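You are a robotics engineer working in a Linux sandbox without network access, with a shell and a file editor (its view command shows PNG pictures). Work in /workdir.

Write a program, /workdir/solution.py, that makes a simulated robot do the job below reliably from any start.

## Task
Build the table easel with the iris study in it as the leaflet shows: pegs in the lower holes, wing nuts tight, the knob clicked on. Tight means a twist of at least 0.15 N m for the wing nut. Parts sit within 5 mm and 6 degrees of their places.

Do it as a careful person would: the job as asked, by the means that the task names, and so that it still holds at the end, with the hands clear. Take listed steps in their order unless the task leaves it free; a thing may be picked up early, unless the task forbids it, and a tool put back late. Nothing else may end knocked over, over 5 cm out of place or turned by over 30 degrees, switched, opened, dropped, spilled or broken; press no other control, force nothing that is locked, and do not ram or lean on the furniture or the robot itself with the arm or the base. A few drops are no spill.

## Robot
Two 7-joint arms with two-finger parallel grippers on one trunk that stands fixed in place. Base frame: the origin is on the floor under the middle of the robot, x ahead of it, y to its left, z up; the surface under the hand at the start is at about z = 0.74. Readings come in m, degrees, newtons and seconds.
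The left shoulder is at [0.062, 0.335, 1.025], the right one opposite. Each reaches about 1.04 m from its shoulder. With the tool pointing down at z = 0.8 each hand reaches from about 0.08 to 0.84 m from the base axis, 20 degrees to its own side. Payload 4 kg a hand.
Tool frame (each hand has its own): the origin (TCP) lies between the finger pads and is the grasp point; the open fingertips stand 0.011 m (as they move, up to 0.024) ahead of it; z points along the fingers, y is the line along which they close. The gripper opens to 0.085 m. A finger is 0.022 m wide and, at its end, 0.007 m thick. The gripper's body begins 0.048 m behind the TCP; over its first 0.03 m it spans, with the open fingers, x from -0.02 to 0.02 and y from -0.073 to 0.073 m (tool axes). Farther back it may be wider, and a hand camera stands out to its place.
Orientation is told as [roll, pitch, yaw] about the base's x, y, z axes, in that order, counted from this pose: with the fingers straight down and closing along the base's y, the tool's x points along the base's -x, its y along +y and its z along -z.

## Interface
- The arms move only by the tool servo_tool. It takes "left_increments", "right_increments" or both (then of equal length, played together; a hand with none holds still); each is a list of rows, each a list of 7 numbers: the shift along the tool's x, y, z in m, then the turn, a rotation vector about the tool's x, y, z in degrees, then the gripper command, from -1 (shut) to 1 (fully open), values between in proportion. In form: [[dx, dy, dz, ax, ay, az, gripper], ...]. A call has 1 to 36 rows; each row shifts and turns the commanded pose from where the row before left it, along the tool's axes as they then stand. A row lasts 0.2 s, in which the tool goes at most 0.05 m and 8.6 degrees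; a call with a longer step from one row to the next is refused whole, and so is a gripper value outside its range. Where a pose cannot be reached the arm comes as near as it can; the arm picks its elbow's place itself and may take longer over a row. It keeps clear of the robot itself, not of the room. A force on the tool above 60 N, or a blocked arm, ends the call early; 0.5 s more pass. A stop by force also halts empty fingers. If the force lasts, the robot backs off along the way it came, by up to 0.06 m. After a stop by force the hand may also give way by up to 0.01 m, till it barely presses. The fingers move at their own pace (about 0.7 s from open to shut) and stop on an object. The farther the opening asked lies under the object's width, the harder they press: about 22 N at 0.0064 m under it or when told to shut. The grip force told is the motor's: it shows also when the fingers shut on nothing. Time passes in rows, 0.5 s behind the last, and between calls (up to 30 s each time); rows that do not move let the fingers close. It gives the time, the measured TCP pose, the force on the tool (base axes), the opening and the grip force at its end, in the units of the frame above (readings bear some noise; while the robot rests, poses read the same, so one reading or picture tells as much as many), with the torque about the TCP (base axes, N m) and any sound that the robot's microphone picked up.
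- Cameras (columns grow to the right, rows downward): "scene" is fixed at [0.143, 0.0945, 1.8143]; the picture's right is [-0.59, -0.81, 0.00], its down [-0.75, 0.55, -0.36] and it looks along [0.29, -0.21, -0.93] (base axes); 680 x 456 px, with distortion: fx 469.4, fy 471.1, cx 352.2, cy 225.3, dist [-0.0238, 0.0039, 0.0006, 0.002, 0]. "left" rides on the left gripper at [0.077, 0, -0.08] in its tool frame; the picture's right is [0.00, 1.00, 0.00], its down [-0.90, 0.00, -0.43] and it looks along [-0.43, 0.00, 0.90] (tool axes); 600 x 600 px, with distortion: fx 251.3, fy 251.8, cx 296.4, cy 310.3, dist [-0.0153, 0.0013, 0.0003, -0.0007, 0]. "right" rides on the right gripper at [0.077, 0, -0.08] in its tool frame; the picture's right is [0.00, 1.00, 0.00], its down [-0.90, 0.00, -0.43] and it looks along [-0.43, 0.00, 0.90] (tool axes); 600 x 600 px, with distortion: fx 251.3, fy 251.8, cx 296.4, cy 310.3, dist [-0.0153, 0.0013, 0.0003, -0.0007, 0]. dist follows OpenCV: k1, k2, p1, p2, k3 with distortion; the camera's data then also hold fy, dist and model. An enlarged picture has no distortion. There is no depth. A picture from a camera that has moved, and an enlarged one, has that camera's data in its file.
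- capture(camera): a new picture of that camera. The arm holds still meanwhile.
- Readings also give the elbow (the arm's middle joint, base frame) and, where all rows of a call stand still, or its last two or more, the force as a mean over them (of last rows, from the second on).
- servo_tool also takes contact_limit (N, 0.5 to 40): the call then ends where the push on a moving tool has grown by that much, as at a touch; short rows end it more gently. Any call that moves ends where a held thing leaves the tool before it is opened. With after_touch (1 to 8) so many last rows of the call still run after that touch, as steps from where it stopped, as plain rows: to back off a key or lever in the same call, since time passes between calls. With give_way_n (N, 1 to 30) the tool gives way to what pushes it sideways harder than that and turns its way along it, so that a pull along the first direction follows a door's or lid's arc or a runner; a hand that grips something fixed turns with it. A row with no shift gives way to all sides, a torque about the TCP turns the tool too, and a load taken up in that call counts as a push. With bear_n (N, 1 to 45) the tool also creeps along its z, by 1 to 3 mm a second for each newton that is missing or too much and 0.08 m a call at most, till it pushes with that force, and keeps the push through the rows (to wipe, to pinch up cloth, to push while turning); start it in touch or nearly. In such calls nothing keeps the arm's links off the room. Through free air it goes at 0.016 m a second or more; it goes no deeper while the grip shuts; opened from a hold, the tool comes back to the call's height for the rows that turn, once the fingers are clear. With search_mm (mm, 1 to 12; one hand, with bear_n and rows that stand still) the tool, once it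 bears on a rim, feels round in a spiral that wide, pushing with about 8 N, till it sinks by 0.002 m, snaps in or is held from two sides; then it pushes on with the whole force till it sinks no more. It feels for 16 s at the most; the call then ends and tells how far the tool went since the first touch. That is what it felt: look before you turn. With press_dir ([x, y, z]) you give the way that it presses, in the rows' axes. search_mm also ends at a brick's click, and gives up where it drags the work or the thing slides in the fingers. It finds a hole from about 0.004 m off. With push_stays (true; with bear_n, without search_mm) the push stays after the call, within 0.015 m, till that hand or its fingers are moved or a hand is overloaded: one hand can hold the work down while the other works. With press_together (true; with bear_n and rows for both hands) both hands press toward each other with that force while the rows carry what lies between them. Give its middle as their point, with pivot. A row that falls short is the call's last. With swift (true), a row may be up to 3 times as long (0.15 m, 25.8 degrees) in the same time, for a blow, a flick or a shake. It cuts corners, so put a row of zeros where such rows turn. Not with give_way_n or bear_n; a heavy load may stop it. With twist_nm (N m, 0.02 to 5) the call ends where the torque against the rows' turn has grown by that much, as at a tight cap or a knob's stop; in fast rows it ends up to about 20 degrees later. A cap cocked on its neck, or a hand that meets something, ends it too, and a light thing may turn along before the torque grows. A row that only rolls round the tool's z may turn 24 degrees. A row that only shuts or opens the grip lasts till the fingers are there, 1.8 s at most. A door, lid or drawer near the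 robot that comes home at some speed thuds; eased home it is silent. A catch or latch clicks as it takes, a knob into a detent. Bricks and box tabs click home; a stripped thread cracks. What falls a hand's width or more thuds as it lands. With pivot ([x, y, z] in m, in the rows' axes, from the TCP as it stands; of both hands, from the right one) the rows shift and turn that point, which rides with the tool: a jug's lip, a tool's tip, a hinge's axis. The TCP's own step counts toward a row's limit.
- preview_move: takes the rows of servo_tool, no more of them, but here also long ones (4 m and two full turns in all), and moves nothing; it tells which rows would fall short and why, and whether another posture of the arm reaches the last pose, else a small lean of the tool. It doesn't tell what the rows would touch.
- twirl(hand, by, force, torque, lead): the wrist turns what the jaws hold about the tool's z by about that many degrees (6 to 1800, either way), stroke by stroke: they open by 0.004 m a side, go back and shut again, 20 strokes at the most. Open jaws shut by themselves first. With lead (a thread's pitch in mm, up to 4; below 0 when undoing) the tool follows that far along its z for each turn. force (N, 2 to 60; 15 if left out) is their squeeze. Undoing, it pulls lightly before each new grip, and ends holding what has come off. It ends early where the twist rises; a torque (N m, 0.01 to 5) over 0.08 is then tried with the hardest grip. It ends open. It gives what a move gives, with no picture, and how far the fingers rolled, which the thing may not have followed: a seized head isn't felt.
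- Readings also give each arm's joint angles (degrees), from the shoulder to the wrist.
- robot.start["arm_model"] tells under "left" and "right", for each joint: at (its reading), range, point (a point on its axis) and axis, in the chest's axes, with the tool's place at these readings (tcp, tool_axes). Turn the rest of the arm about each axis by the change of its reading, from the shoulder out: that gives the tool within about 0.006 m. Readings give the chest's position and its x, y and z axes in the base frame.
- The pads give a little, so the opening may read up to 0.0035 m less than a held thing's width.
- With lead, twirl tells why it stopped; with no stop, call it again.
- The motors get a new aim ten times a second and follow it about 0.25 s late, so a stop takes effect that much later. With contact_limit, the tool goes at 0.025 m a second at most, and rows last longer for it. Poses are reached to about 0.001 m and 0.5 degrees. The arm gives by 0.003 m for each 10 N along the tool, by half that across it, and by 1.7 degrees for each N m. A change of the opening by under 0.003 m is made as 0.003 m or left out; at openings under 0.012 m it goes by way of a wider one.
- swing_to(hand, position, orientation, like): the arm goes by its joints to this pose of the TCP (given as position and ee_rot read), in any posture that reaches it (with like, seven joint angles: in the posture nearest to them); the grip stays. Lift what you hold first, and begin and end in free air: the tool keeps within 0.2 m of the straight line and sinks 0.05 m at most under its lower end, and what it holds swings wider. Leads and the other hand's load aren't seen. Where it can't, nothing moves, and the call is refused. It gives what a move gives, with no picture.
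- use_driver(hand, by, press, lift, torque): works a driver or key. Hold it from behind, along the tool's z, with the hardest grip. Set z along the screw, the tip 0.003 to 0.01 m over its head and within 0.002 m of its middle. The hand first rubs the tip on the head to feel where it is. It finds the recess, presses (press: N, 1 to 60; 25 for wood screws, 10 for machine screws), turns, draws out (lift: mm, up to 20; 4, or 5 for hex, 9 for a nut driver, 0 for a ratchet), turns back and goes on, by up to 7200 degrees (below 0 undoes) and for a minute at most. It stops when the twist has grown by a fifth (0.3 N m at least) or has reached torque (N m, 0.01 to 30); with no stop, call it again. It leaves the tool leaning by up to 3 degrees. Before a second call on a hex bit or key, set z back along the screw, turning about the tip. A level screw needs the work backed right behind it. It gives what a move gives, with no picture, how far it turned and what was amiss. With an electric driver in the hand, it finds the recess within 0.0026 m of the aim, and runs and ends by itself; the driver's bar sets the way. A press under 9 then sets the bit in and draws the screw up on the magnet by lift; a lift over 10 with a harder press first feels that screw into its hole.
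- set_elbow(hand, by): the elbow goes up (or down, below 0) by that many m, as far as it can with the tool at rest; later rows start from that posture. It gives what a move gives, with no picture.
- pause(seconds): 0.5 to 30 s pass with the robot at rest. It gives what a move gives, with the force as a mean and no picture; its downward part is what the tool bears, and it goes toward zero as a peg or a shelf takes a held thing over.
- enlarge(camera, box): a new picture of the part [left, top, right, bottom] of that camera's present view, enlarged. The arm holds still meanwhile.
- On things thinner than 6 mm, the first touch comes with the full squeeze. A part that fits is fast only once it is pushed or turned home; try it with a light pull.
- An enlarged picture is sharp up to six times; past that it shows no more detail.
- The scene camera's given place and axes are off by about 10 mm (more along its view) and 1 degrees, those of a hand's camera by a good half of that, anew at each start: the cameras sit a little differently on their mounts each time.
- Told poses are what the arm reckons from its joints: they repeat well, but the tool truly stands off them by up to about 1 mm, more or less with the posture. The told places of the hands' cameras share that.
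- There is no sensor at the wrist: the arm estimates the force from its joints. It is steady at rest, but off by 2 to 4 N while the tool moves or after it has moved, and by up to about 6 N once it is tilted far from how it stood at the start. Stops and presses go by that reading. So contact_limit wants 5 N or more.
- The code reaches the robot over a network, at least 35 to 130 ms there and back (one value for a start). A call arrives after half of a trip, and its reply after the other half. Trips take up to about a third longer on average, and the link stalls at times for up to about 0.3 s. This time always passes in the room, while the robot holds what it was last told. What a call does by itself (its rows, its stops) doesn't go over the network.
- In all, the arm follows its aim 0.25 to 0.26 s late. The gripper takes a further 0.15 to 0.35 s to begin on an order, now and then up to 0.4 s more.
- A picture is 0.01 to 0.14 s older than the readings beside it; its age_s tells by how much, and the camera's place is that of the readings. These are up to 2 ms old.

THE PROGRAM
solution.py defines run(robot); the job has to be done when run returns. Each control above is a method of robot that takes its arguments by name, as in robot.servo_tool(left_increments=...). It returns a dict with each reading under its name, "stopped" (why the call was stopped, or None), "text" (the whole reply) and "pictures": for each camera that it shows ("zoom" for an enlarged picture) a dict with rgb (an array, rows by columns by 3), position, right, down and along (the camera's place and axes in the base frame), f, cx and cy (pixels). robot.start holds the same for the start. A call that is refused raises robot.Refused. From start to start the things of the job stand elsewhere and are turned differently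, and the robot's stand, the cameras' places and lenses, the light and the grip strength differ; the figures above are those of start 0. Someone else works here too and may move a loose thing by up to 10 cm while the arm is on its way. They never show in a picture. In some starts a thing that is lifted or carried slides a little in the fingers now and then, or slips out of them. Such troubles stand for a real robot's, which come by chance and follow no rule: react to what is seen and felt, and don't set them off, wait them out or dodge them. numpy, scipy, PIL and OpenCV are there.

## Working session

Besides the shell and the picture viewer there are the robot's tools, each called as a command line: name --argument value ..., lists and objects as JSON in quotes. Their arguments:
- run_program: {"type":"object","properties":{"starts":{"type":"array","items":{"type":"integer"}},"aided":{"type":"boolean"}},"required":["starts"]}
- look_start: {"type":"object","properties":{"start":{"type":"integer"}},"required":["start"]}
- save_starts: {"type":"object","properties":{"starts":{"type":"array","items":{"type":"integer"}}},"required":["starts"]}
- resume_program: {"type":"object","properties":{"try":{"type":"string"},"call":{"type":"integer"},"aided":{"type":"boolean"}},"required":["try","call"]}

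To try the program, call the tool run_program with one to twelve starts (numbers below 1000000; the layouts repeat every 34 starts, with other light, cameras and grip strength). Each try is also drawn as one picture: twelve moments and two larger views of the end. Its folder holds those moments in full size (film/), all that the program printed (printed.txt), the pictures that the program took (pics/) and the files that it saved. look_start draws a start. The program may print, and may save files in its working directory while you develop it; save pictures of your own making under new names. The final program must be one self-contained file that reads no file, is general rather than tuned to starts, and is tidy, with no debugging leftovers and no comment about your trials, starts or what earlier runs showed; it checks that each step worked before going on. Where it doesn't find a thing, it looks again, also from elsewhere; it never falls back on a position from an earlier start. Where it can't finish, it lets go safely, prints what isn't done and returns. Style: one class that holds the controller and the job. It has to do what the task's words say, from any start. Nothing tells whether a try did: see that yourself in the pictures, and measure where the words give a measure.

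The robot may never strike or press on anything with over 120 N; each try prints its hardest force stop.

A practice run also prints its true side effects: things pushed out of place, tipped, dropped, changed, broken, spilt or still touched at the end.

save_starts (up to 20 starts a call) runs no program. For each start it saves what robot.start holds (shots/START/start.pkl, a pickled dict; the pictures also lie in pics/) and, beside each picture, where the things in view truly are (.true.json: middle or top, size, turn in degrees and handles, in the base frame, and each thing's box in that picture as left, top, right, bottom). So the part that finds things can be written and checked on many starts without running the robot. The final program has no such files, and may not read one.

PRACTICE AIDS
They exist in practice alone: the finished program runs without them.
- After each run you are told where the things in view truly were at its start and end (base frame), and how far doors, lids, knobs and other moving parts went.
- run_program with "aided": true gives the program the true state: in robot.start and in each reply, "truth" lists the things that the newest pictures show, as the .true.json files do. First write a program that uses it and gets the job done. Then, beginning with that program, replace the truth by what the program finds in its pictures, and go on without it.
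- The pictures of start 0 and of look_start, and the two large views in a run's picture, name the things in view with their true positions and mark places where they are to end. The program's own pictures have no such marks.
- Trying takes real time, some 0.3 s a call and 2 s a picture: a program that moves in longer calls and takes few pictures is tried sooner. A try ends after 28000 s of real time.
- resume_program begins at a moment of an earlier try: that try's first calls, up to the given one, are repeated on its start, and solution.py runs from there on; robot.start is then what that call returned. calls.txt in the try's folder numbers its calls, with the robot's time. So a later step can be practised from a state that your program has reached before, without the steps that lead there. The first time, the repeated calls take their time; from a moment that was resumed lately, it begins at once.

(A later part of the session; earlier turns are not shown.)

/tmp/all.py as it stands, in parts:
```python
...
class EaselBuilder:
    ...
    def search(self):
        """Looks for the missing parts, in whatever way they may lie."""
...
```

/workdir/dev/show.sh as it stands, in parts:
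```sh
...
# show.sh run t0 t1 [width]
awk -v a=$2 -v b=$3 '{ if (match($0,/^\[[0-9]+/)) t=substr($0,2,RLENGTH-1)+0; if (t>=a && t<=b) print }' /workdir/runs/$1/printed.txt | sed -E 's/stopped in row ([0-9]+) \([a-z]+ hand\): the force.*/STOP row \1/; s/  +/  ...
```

View /tmp/m.jpg

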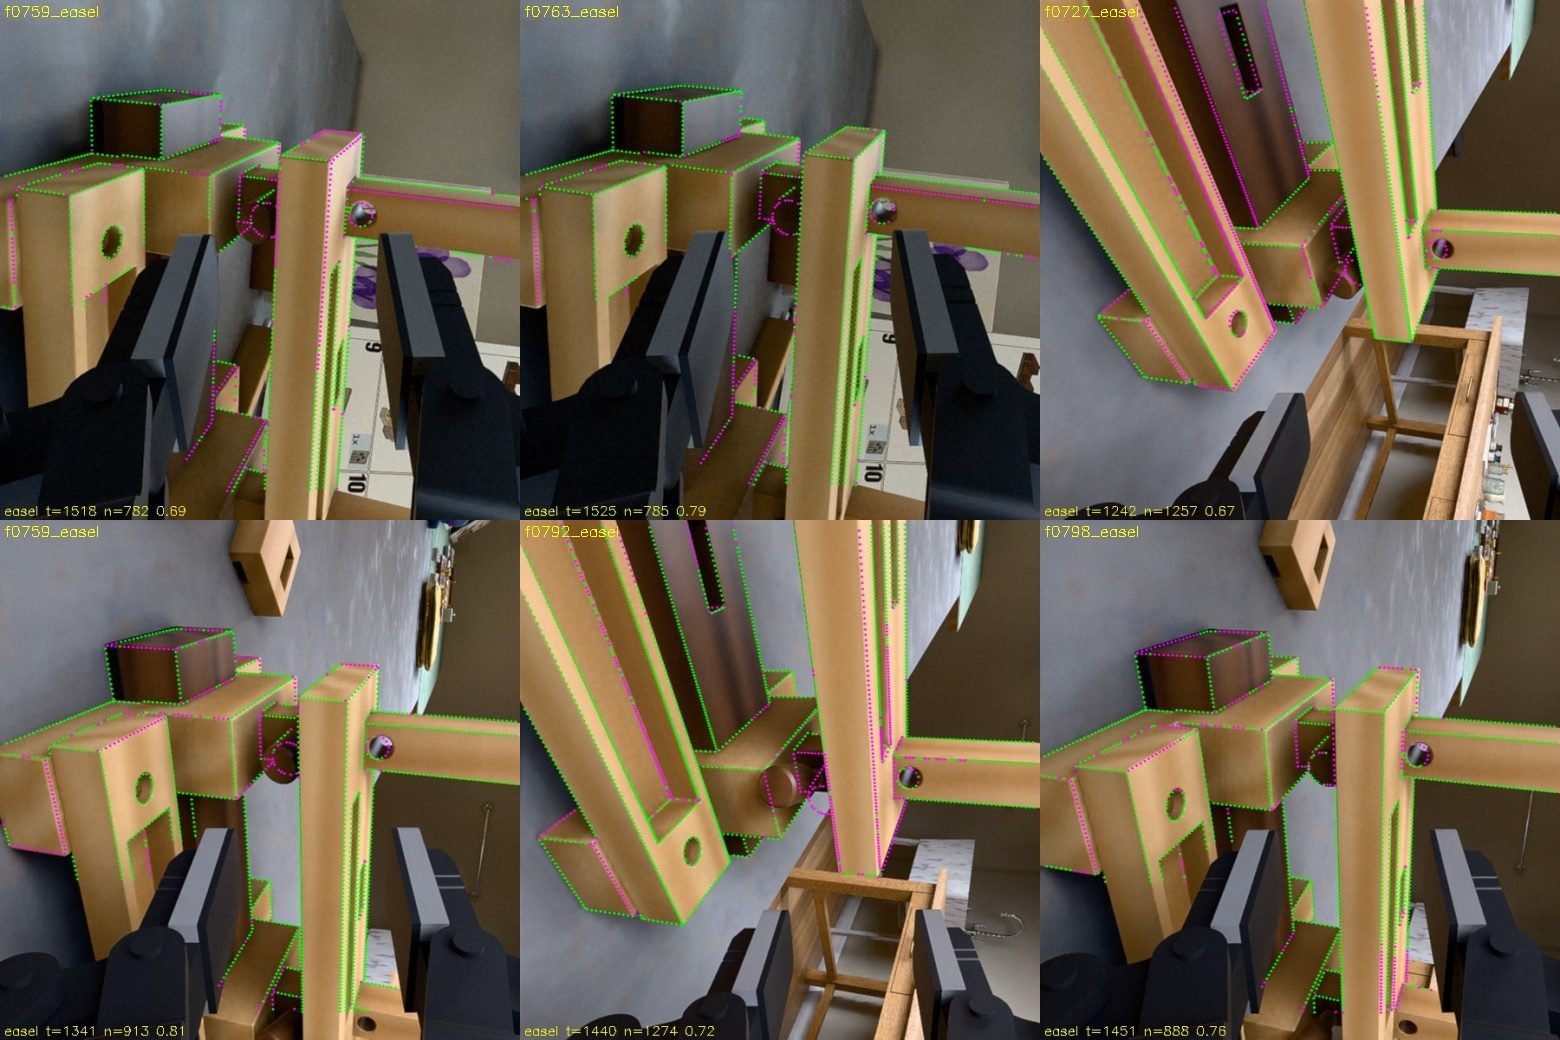

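```bash
cd /workdir; for s in 9 10 12 14 15; do echo "== $s"; awk '/PLAN 10 /{p=1} /PLAN 12 /{p=0} p' runs/045_start$s/printed.txt | sed -E 's/stopped in row ([0-9]+) \([a-z]+ hand\): the force.*/STOP row \1/; s/  +/ /g; s/\[ /[/g; s/ time: .*//; s/call servo_tool //; s/cpu.*//; s/scores \[[^]]*\]//' | grep -v "verify\|TRUE\|swing\|insight\|meas \|twist\|easel\|above\|drive\|caught\|OFF\|PUSHER\|pushed\|detect.*\[\]" | cut -c1-165 | head -36; done
```

```text
== 9
[634 #391] PLAN 10 nut right stage 2.68 w 34 (0.394,0.070,0.766) tilt 30 dir -162 camup 0.5 | (0.434,0.077,0.768) tilt 28 dir 30 camup -0.5 
[640 #393] look nut mark 0.92 True share 0.86  up [0. 1. -0.] moved [-0.56 -1.72] 0.14 true [0.02 0.71 -0.5 ]
[650 #400] hold True 217 0.75 slid [-1.75 -0.47 -0.41] [-0.54 0.26 0.95] true [0.67 0.71 0.09]
[653 #402] push lay left 1.81 F [-1.7 -1.6 3. ]
[656 #405] look nut mark 0.82 True share 0.87  up [-0. 0. 1.] moved [-1.71 -0.09] 1.06 true [0.64 0.3 0.1 ]
[656 #405] PLAN 10 nut left seat 1.23 w 13 (0.439,0.080,0.767) tilt 0 dir -148 camup -0.0 | (0.658,0.121,0.975) tilt 0 dir 123 camup 0.0 
[665 #408] look nut mark 0.84 True share 0.81  up [-0. 0. 1.] moved [0.94 -0.47] 0.69 true [-0.3 0.77 0.1 ]
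[674 #415] hold True 94 0.72 slid [0.11 0.33 0.01] [-0.03 -0.8 0. ] true [-0.48 0.18 0.16]
[689 #427] ['push', 'push'] F [0.8 -0.2 3. ] STOP row 4
[692 #431] seated True nut [67. 0.79] [0.43 0.33 0.14] [0.1 0.02 -88. ] true [-0.55 -0.45 -0.09]
[826 #480] PLAN 11 nut right stage 5.99 w 34 (0.607,-0.111,0.762) tilt 60 dir 52 camup 0.9 | (0.650,-0.112,0.766) tilt 30 dir 50 camup -0.5 
[845 #483] look nut mark 0.87 True share 0.79  up [0. 1. -0.] moved [2.45 -2.26] 0.06 true [1.43 1.45 -0.5 ]
[849 #486] push pick left 1.69 F [-2. -1.3 1.3]
[852 #488] ['advance', 'pick', 'run_through'] F [-2.5 -1. -1.5] stopped in row 4 (right hand): the held thing left the tool; the comma [] []
[852 #488] LOSE nut feel_load
With 11 parts in place: the nut slipped out of the fingers.
[867 #495] detect scene 0.72 [('nut', [0.617, -0.076, 0.746])] 
[867 #495] PLAN 11 nut right stage 8.83 w 34 (0.606,-0.089,0.762) tilt 60 dir 50 camup 0.9 | (0.610,-0.112,0.766) tilt 30 dir 50 camup -0.5 
[879 #498] look nut mark 0.0 False share 0.83  up [-0. 1. -0.] moved [1.26 -2.07] 4.7 true [1.34 1.34 -0.5 ]
[893 #505] hold True 246 0.78 slid [0.37 -0.61 1.47] [0.07 -0.14 -0.04] true [0.79 0.72 0.01]
[896 #507] push lay left 1.8 F [-2.6 -1.8 2.8]
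[899 #510] look nut mark 0.83 True share 0.85  up [0. 0. 1.] moved [-1.84 -0.67] 14.19 true [0.89 0.46 0.1 ]
[899 #510] PLAN 11 nut right seat 0.67 w 13 (0.618,-0.100,0.767) tilt 0 dir 0 camup 0.0 | (0.558,0.025,0.975) tilt 0 dir -59 camup 0.0 
[903 #512] look nut mark 0.82 True share 0.87  up [0. 0. 1.] moved [-0.46 -0.23] 0.83 true [1.35 0.69 0.1 ]
[912 #519] hold True 92 0.65 slid [-0.07 -0.41 -0.32] [0.04 -0.39 -0. ] true [1.91 0.08 -0.09]
[926 #531] ['push', 'push'] F [-1.3 -0.4 -0.3] STOP row 4
[928 #532] ['push', 'push'] F [-1.6 -0.8 -0.2] STOP row 2
[932 #537] ['push', 'push'] F [-1.6 -1.1 -0.2] STOP row 4
[934 #538] ['push', 'push'] F [-1.8 -1.3 -0.1] STOP row 2
[938 #543] ['push', 'push'] F [-1.7 -0.4 0.8] STOP row 4
[940 #544] ['push', 'push'] F [-1.1 -0.3 0.5] STOP row 2
[944 #549] ['push', 'push'] F [-2.1 -0.5 0.5] STOP row 4
[946 #550] ['push', 'push'] F [-2.4 -0.6 0.1] STOP row 2
[950 #555] ['push', 'push'] F [-1.1 -0.9 -0.7] STOP row 4
[951 #556] ['push', 'push'] F [-1. -1. -0.4] STOP row 2
[956 #561] ['push', 'push'] F [-1.7 -0.9 0.2] STOP row 4
== 10
[564 #325] PLAN 10 nut left stage 1.94 w 34 (0.271,0.045,0.764) tilt 0 dir -107 camup 0.0 | (0.462,0.046,0.764) tilt 58 dir -110 camup 0.8 
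[578 #328] look nut mark 0.9 True share 0.85  up [-0. 1. -0.] moved [0.16 0.74] 1.5 true [0.7 -0.54 -0.5 ]
[583 #331] ['push', 'push'] F [-0.5 -1.2 0.8] STOP row 7
[589 #335] hold True 223 0.78 slid [-0.71 -0.03 -0.01] [0.01 0.45 1.73] true [-0.01 -0.86 0.32]
[595 #340] look nut mark 0.77 True share 0.8  up [-0. 0. 1.] moved [0.01 0.31] 5.83 true [0.32 -0.42 0.1 ]
[595 #340] PLAN 10 nut right seat 0.93 w 13 (0.460,0.040,0.767) tilt 0 dir 69 camup 0.0 | (0.554,0.012,0.975) tilt 0 dir -99 camup -0.0 
[607 #344] look nut mark 0.7 True share 0.77  up [-0. 0. 1.] moved [0.23 -0.22] 0.51 true [0.09 -0.2 0.1 ]
[616 #351] hold True 95 0.67 slid [-1.17 0.49 0.28] [-0.02 -0.44 -0. ] true [-0.82 0.86 0.83]
[626 #359] ['push', 'push'] F [1.7 1.6 1.9] STOP row 4
[631 #364] seated True nut [67. 0.85] [-0. 0.17 0.64] [0.2 -0.44 -1.93] true [-0.15 0.3 -0.02]
[762 #421] PLAN 11 nut left stage 9.66 w 34 (0.770,0.037,0.766) tilt 30 dir -65 camup 0.5 | (0.760,0.019,0.766) tilt 30 dir -90 camup 0.5 
[776 #425] look nut mark 0.93 True share 0.9  up [-0. 1. 0.] moved [-0.26 0.29] 0.49 true [0.9 -0.1 -0.5]
[787 #432] hold True 222 0.81 slid [-0.57 0.06 1.01] [-0.1 0.28 0.18] true [0.69 -0.41 0.84]
[793 #437] look nut mark 0.87 True share 0.81  up [0. 1. 0.] moved [1.81 -0.61] 0.21 true [0.22 -0.62 -0.5 ]
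[793 #437] PLAN 11 nut right stage 6.0 w 34 (0.758,0.001,0.762) tilt 60 dir 90 camup 0.9 | (0.405,0.057,0.766) tilt 30 dir 10 camup -0.5 
[805 #441] look nut mark 0.9 True share 0.86  up [0. 1. 0.] moved [-0.12 -2.06] 0.42 true [0.41 1.44 -0.5 ]
With 11 parts in place: the nut has tipped in the fingers.
[818 #451] hold False 26 0.19 slid [0. 0. 0.] [0. 0. 0.] true [-5.97 6.83 -2.68]
[823 #453] push lay left 4.63 F [-0.1 0.2 8.1]
[826 #456] look nut mark 0.0 False share 0.16  up [0. 1. 0.] moved [2.06 -1.2 ] 6.47 true [-8.63 2.82 -0.5 ]
[826 #456] LOSE nut disbelieve
With 11 parts in place: the nut is not where it was.
[826 #457] detect right 0.72 [('nut', [0.75, 0.017, 0.746])] 
[826 #457] PLAN 11 nut right stage 3.86 w 34 (0.747,0.010,0.766) tilt 30 dir 68 camup 0.5 | (0.434,-0.037,0.768) tilt 28 dir -30 camup -0.5 
[831 #459] look nut mark 0.0 False share 0.71  up [0. 1. 0.] moved [1.07 0.23] 2.93 true [1.33 1.13 -0.5 ]
[838 #464] LOSE nut pick
With 11 parts in place: the nut did not come between the fingers.
[840 #465] push <genexpr> left 6.58 F [0. 3.5 2. ]
[843 #467] detect right 0.72 [('nut', [0.75, 0.045, 0.746])] 
[843 #467] PLAN shove nut left -1.58 (0.744,0.075,0.768) tilt 15 dir -75 camup 0.3 (0.748,0.051,0.768) tilt 15 dir -75 camup 0.3
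[871 #472] look nut mark 0.87 True share 0.84  up [-0. 0.86 -0.52] moved [0.94 0.96] 0.67 true [0.31 -0.39 0.3 ]
[882 #477] LOSE nut shove
[882 #478] detect left 0.72 [('nut', [0.754, 0.034, 0.746])] 
[882 #478] PLAN 11 nut left stage 4.19 w 34 (0.751,0.042,0.766) tilt 30 dir -75 camup 0.5 | (0.454,0.037,0.768) tilt 28 dir 30 camup -0.5 
[884 #480] look nut mark 0.82 True share 0.77  up [-0. 1. 0.] moved [0.34 0.03] 0.09 true [0.09 -0.43 -0.5 ]
[892 #485] LOSE nut pick
== 12
[561 #360] PLAN 10 nut left stage 2.61 w 34 (0.349,0.100,0.764) tilt 0 dir 109 camup -0.0 | (0.462,0.046,0.764) tilt 58 dir -110 camup 0.8 
[569 #363] look nut mark 0.8 True share 0.82  up [-0. 1. -0.] moved [-0.79 -0.28] 2.46 true [0.23 -0.69 -0.5 ]
[580 #370] hold True 233 0.74 slid [-0.38 0.24 -0.19] [-0. 0.74 -1.23] true [-1.26 -0.49 0.13]
[586 #375] look nut mark 0.81 True share 0.85  up [-0. 0. 1.] moved [0.49 0.86] 1.15 true [-0.7 -0.76 0.1 ]
[586 #375] PLAN 10 nut right seat 0.75 w 13 (0.461,0.041,0.767) tilt 0 dir 76 camup 0.0 | (0.520,-0.060,0.974) tilt 0 dir 43 camup -0.0 
[597 #379] look nut mark 0.78 True share 0.83  up [-0. 0. 1.] moved [0.46 -0.65] 0.3 true [-1.17 -0.11 0.1 ]
[607 #386] hold True 107 0.63 slid [0.34 -0.09 1.1 ] [-0.11 -0.57 0. ] true [-1.74 0.48 0.67]
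[627 #402] seated True nut [79. 0.82] [0.72 0.12 -0.97] [0.09 -0.07 0.45] true [-1.64 -0.49 1.42]
[745 #445] PLAN 11 nut right stage 4.59 w 34 (0.655,-0.219,0.764) tilt 0 dir 116 camup 0.0 | (0.514,0.097,0.764) tilt 58 dir 30 camup 0.8 
[750 #447] look nut mark 0.86 True share 0.9  up [-0. 1. 0.] moved [-0.31 -0.08] 0.17 true [-1.77 0.6 -0.5 ]
[754 #450] push pick left 1.61 F [0.2 0.5 2. ]
[761 #454] LOSE nut feel_load
With 11 parts in place: the nut slipped out of the fingers.
[778 #464] detect scene 0.66 [('nut', [0.837, -0.221, 0.746])] 
[778 #464] PLAN 11 nut right stage 10.23 w 34 (0.838,-0.222,0.766) tilt 30 dir -43 camup -0.5 | (0.559,0.121,0.766) tilt 30 dir 130 camup -0.5 
[784 #466] look nut mark 0.92 True share 0.88  up [0. 1. 0.] moved [0.31 -0.55] 1.33 true [-1.43 -0.21 -0.5 ]
[788 #469] push pick left 2.18 F [1.7 -1.2 3.4]
With 11 parts in place: the nut has tipped in the fingers.
[811 #477] hold True 74 0.62 slid [-12.62 0.02 -12.91] [0.05 -17.64 0.12] true [-1.49 0.22 -0.77]
[819 #482] look nut mark 0.07 True share 0.14  up [0. 1. 0.] moved [-0.77 2.91] 1.5 true [-9.5 8.93 2.5 ]
[819 #482] LOSE nut disbelieve
With 11 parts in place: the nut is not where it was.
[819 #483] detect right 0.72 [('nut', [0.831, -0.213, 0.749])] 
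[819 #483] PLAN 11 nut right stage 5.9 w 34 (0.817,-0.219,0.766) tilt 30 dir 23 camup 0.5 | (0.475,0.065,0.766) tilt 30 dir 70 camup 0.5 
[826 #486] look nut mark 0.79 True share 0.83  up [-0. 0. 1.] moved [-0.38 0.98] 1.77 true [-0.38 -0.35 0.1 ]
[831 #489] push pick left 1.61 F [-1.1 -0.8 1.6]
[840 #493] hold True 156 0.8 slid [-0.58 0.09 -0.41] [2.66 1.73 1.49] true [-1.12 -0.73 0.37]
[846 #498] look nut mark 0.75 True share 0.8  up [-0. 0. 1.] moved [1.04 -0.49] 0.18 true [-0.61 -0.62 0.1 ]
[846 #498] PLAN 11 nut right seat 1.65 w 13 (0.482,0.080,0.767) tilt 0 dir 0 camup 0.0 | (0.656,-0.090,0.975) tilt 0 dir -21 camup -0.0 
[849 #500] look nut mark 0.81 True share 0.85  up [-0. 0. 1.] moved [0.57 -0.03] 0.94 true [-1.18 -0.59 0.1 ]
[860 #507] hold True 108 0.63 slid [-0.18 0.06 1.35] [0.12 -0.32 -0. ] true [-2.41 -0.16 1.43]
[877 #523] seated True nut [66. 0.8] [0.93 0.02 -1.6 ] [-0.33 0.03 0.15] true [-1.72 -0.25 1.6 ]
== 14
[609 #398] PLAN 10 nut right stage 9.11 w 34 (0.812,-0.032,0.766) tilt 30 dir 48 camup 0.5 | (0.420,0.001,0.766) tilt 30 dir 70 camup 0.5 
[614 #400] look nut mark 0.87 True share 0.85  up [0. 1. 0.] moved [-1.75 -0.64] 1.23 true [0.1 0.91 -0.5 ]
[630 #408] hold True 210 0.85 slid [-1.22 -0.12 0.64] [-0.09 0.06 0.15] true [-0.97 1.55 1.62]
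[636 #413] look nut mark 0.8 True share 0.69  up [-0. 1. 0.] moved [-0.86 0.64] 0.51 true [-0.48 0.92 -0.5 ]
[636 #413] PLAN 10 nut left stage 5.6 w 34 (0.426,0.018,0.762) tilt 60 dir -111 camup 0.9 | (0.407,0.032,0.766) tilt 30 dir 30 camup -0.5 
[647 #416] look nut mark 0.94 True share 0.9  up [-0. 1. -0.] moved [-0.07 1.93] 0.93 true [-0.27 -1.06 -0.5 ]
[654 #421] LOSE nut pick
With 10 parts in place: the nut did not come between the fingers.
[658 #424] detect left 0.72 [('nut', [0.401, -0.027, 0.746])] 
[658 #424] PLAN 10 nut right stage 9.23 w 34 (0.728,-0.021,0.766) tilt 15 dir 43 camup 0.3 | (0.362,0.038,0.766) tilt 15 dir 130 camup 0.3 
[668 #427] look nut mark 0.83 True share 0.78  up [0. 1. -0.] moved [0.07 -0.8 ] 0.32 true [-1.09 0.62 -0.5 ]
[680 #434] hold True 219 0.77 slid [-0.16 -0.05 0.32] [0.08 -0.51 -0.31] true [-1.42 0.5 0.11]
[686 #439] look nut mark 0.96 True share 0.94  up [-0. 1. 0.] moved [2.69 0.01] 0.36 true [-1.37 0.97 -0.5 ]
[686 #439] PLAN 10 nut right stage 5.43 w 34 (0.374,0.027,0.762) tilt 60 dir 130 camup 0.9 | (0.447,-0.072,0.766) tilt 30 dir -30 camup -0.5 
[688 #441] look nut mark 0.74 True share 0.76  up [-0. 1. 0.] moved [-0.36 -0.37] 0.24 true [-1.03 1.32 -0.5 ]
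[695 #446] ['advance', 'pick', 'run_through'] F [2.8 1.1 -1.1] stopped in row 3 (right hand): the held thing left the tool; the comma [] []
[695 #446] LOSE nut feel_load
With 10 parts in place: the nut slipped out of the fingers.
[699 #450] detect right 0.72 [('nut', [0.303, 0.041, 0.746])] 
[699 #450] PLAN 10 nut left stage 1.59 w 34 (0.298,0.041,0.764) tilt 0 dir -13 camup -0.0 | (0.462,0.006,0.764) tilt 58 dir -110 camup 0.8 
[711 #453] look nut mark 0.89 True share 0.83  up [0. 1. -0.] moved [-0.43 1.39] 3.27 true [-0.61 -0.27 -0.5 ]
[715 #456] ['push', 'push'] F [-0.2 -1.1 3.6] STOP row 7
[721 #460] hold True 216 0.71 slid [0.26 0.6 -0.05] [-0. 0.28 -0.82] true [0.06 -0.78 0.61]
[727 #465] look nut mark 0.63 True share 0.55  up [0. -0. 1.] moved [0.01 -0. ] 0.65 true [0.62 -1.04 0.1 ]
[727 #465] PLAN 10 nut right seat 1.05 w 13 (0.460,0.000,0.767) tilt 0 dir 72 camup 0.0 | (0.593,-0.006,0.974) tilt 0 dir -94 camup -0.0 
[736 #468] look nut mark 0.65 True share 0.73  up [0. -0. 1.] moved [1.42 2.1 ] 13.65 true [-0.8 0.86 0.1 ]
[748 #476] hold True 93 0.76 slid [0.49 -0.18 0.93] [-0.22 -0.66 0. ] true [-1.71 1.42 0.5 ]
[766 #492] seated True nut [66. 0.83] [0.25 0.32 0.25] [-0.33 -0.07 179.24] true [-1.76 1.42 1.58]
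[894 #541] PLAN 11 nut right stage 9.93 w 34 (0.394,-0.027,0.766) tilt 15 dir -176 camup -0.3 | (0.440,-0.044,0.768) tilt 46 dir 90 camup -0.7 
[899 #543] look nut mark 0.9 True share 0.86  up [-0. 0.86 -0.52] moved [1.03 -1.1 ] 0.02 true [-1.81 0.75 0.3 ]
[910 #550] hold True 181 0.89 slid [-1.71 0. -0.12] [0.43 -4.01 0.45] true [-0.9 0.59 -0.32]
[916 #555] look nut mark 0.62 True share 0.84  up [-0. 1. 0.] moved [-0.61 -1.17] 0.11 true [-1.64 1.34 -0.5 ]
[916 #555] PLAN 11 nut left stage 6.52 w 34 (0.444,-0.023,0.762) tilt 60 dir -90 camup 0.9 | (0.440,-0.025,0.766) tilt 30 dir -90 camup -0.5 
[935 #559] look nut mark 0.93 True share 0.88  up [-0. 1. -0.] moved [-2.62 1.28] 0.22 true [0.94 0.06 -0.5 ]
With 11 parts in place: the nut has tipped in the fingers.
[949 #569] hold True 13 0.54 slid [-0.35 0.06 3.84] [0. -59.46 -0. ] true [0.19 -4.8 3.45]
== 15
[588 #341] PLAN 10 nut right seat 2.03 w 13 (0.440,-0.000,0.767) tilt 0 dir -26 camup -0.0 | (0.531,0.007,0.975) tilt 0 dir 168 camup 0.0 
[596 #343] look nut mark 0.83 True share 0.8  up [0. 0. 1.] moved [0.22 -0.26] 0.29 true [-0.66 1.59 0.1 ]
[608 #350] hold True 95 0.69 slid [0.87 0.18 -0.03] [0.08 -0.57 -0. ] true [-0.5 1.04 -0.36]
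[626 #366] seated True nut [68. 0.85] [-0.25 0.19 0.2 ] [-0.14 0.02 -92.34] true [-0.16 1.46 0.33]
[754 #417] REVIEW
[787 #436] PLAN shove nut left -1.6 (0.739,0.089,0.767) tilt 25 dir -75 camup 0.0 (0.752,0.068,0.767) tilt 25 dir -75 camup 0.0
[805 #439] look nut mark 0.89 True share 0.84  up [0. 1. 0.] moved [-0.94 0.42] 0.13 true [0.15 1.16 -0.5 ]
[815 #444] LOSE nut shove
[815 #445] detect left 0.72 [('nut', [0.759, 0.047, 0.746])] 
[815 #445] PLAN shove nut right -1.87 (0.732,0.011,0.765) tilt 45 dir 75 camup -0.0 (0.762,0.037,0.765) tilt 45 dir 75 camup -0.0
[840 #448] look nut mark 0.85 True share 0.87  up [0. 1. 0.] moved [-0.49 -0.75] 2.77 true [-0.59 2.23 -0.5 ]
[848 #451] ['push', 'push'] F [0.1 -0.4 1.9] STOP row 9
[849 #452] ['push', 'push'] F [0.4 0.4 1. ] STOP row 1
[849 #452] push shove left 3.1 F [0.4 0.4 1. ]
[852 #454] LOSE nut shove
[852 #455] detect right 0.72 [('nut', [0.772, 0.052, 0.746])] 
[852 #455] PLAN shove nut left -2.14 (0.764,0.092,0.769) tilt 35 dir -75 camup 0.4 (0.785,-0.026,0.769) tilt 35 dir -75 camup 0.4
[881 #458] look nut mark 0.91 True share 0.88  up [-0. 1. 0.] moved [-0.92 1.19] 0.34 true [-0.33 0.45 -0.5 ]
[888 #461] ['push', 'push'] F [0. -0.7 0. ] STOP row 8
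[890 #462] ['push', 'push'] F [0.3 -3.2 -0.4] STOP row 6
[891 #463] ['push', 'push'] F [-0.2 -0.9 0.4] STOP row 4
[893 #464] ['push', 'push'] F [-1. -3.2 0.3] STOP row 4
[894 #465] ['push', 'push'] F [2.3 -1.3 0.2] STOP row 3
[894 #465] push shove left 57.71 F [2.3 -1.3 0.2]
[898 #467] LOSE nut shove
[898 #468] detect left 0.72 [('nut', [0.775, 0.018, 0.746])] 
[898 #468] PLAN 11 nut right stage 10.67 w 34 (0.773,0.016,0.766) tilt 15 dir 33 camup 0.3 | (0.679,-0.083,0.766) tilt 15 dir 70 camup 0.3 
[914 #472] look nut mark 0.89 True share 0.86  up [0. 1. 0.] moved [-0.11 -0.57] 1.69 true [-0.21 1.71 -0.5 ]
[921 #476] ['advance', 'pick', 'set_jaws'] F [0.2 1.8 1. ] stopped in row 1 (right hand): the held thing left the tool; the comma [] []
[922 #477] LOSE nut pick
With 11 parts in place: the nut did not come between the fingers.
[926 #480] detect right 0.72 [('nut', [0.771, 0.025, 0.746])] 
[926 #480] PLAN shove nut left -0.93 (0.763,0.062,0.769) tilt 35 dir -75 camup 0.4 (0.784,-0.057,0.769) tilt 35 dir -75 camup 0.4
[955 #483] look nut mark 0.84 True share 0.78  up [-0. 0.86 -0.52] moved [-0.36 0.69] 0.32 true [-0.23 0.75 0.3 ]
[962 #486] ['push', 'push'] F [0.8 -0.6 1. ] STOP row 4
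[963 #487] ['push', 'push'] F [0.8 0.8 -0.4] STOP row 5
```

```bash
cd /workdir; cat > dev/nutstat.py <<'E'
import re,glob,sys,collections
S=collections.defaultdict(list)
for f in sorted(glob.glob('runs/0[2-9]*/printed.txt')):
    if f[5:8]<sys.argv[1]: continue
    L=open(f).read().split('\n')
    for i,l in enumerate(L):
        m=re.search(r'PLAN \d+ nut (\w+) stage \S+ w (\d+) \((\S+?),(\S+?),.*? tilt (\d+).*\| .* tilt (\d+)',l)
        if not m: continue
        up=None; out='?'; held=False; after=None
        for k in L[i+1:i+25]:
            if 'PLAN' in k: break
            u=re.search(r'look nut .*up \[(.*?)\]',k)
            if u:
                v=[abs(round(float(x),1)) for x in u.group(1).split()]; v={0:'side',.5:'pitch',1:'stand'}.get(v[2],v)
                if up is None: up=v
                elif after is None: after=v
            if k.startswith('With'): out=k.split(':')[1][9:22]; break
            if 'hold ' in k: held=True
        else: pass
        if out=='?': out='ok'
        S[(up,int(m.group(2)),int(m.group(5)))].append(f"{out}>{m.group(6)}:{after}" if out=='ok' else out.upper()+f[5:8]+f.split('start')[1][:2])
for k in sorted(S,key=str): print(k,len(S[k]),dict(collections.Counter(S[k])))
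E
python3 dev/nutstat.py 030
```

```text
('pitch', 34, 15) 1 {'ok>46:side': 1}
('pitch', 34, 30) 1 {'ok>1:side': 1}
('side', 34, 0) 13 {'ok>58:stand': 11, 'ok>0:side': 1, 'SLIPPED OUT O04512': 1}
('side', 34, 15) 3 {'ok>15:side': 2, 'DID NOT COME 04515': 1}
('side', 34, 30) 9 {'ok>28:stand': 4, 'ok>30:side': 2, 'DID NOT COME 04510': 2, 'HAS TIPPED IN04512': 1}
('side', 34, 60) 22 {'ok>30:stand': 4, 'LIES OTHERWIS0423/': 7, 'LIES OTHERWIS0424/': 3, 'HAS TIPPED IN0443/': 1, 'HAS TIPPED IN0448/': 1, 'HAS TIPPED IN04510': 1, 'DID NOT COME 04514': 1, 'SLIPPED OUT O04514': 1, 'HAS TIPPED IN04514': 1, 'HAS TIPPED IN04515': 1, 'SLIPPED OUT O0459/': 1}
('side', 9, 12) 326 {'ok>30:side': 318, 'IS NOT WHERE 0423/': 5, 'LIES OTHERWIS0423/': 2, 'LIES OTHERWIS0424/': 1}
('side', 9, 30) 3 {'IS NOT WHERE 0423/': 1, 'ok>30:side': 2}
('side', 9, 48) 3 {'ok>30:side': 3}
('stand', 34, 30) 6 {'DID NOT COME 0443/': 1, 'ok>30:stand': 4, 'DID NOT COME 0448/': 1}
(None, 34, 0) 4 {'ok>0:None': 2, 'ok>58:None': 1, 'HAS ROLLED.0418/': 1}
(None, 9, 12) 1 {'HAS ROLLED.0413/': 1}
(None, 9, 30) 2 {'HAS ROLLED.0413/': 1, 'HAS ROLLED.0416/': 1}
(None, 9, 48) 2 {'HAS ROLLED.0416/': 1, 'HAS ROLLED.0418/': 1}
```

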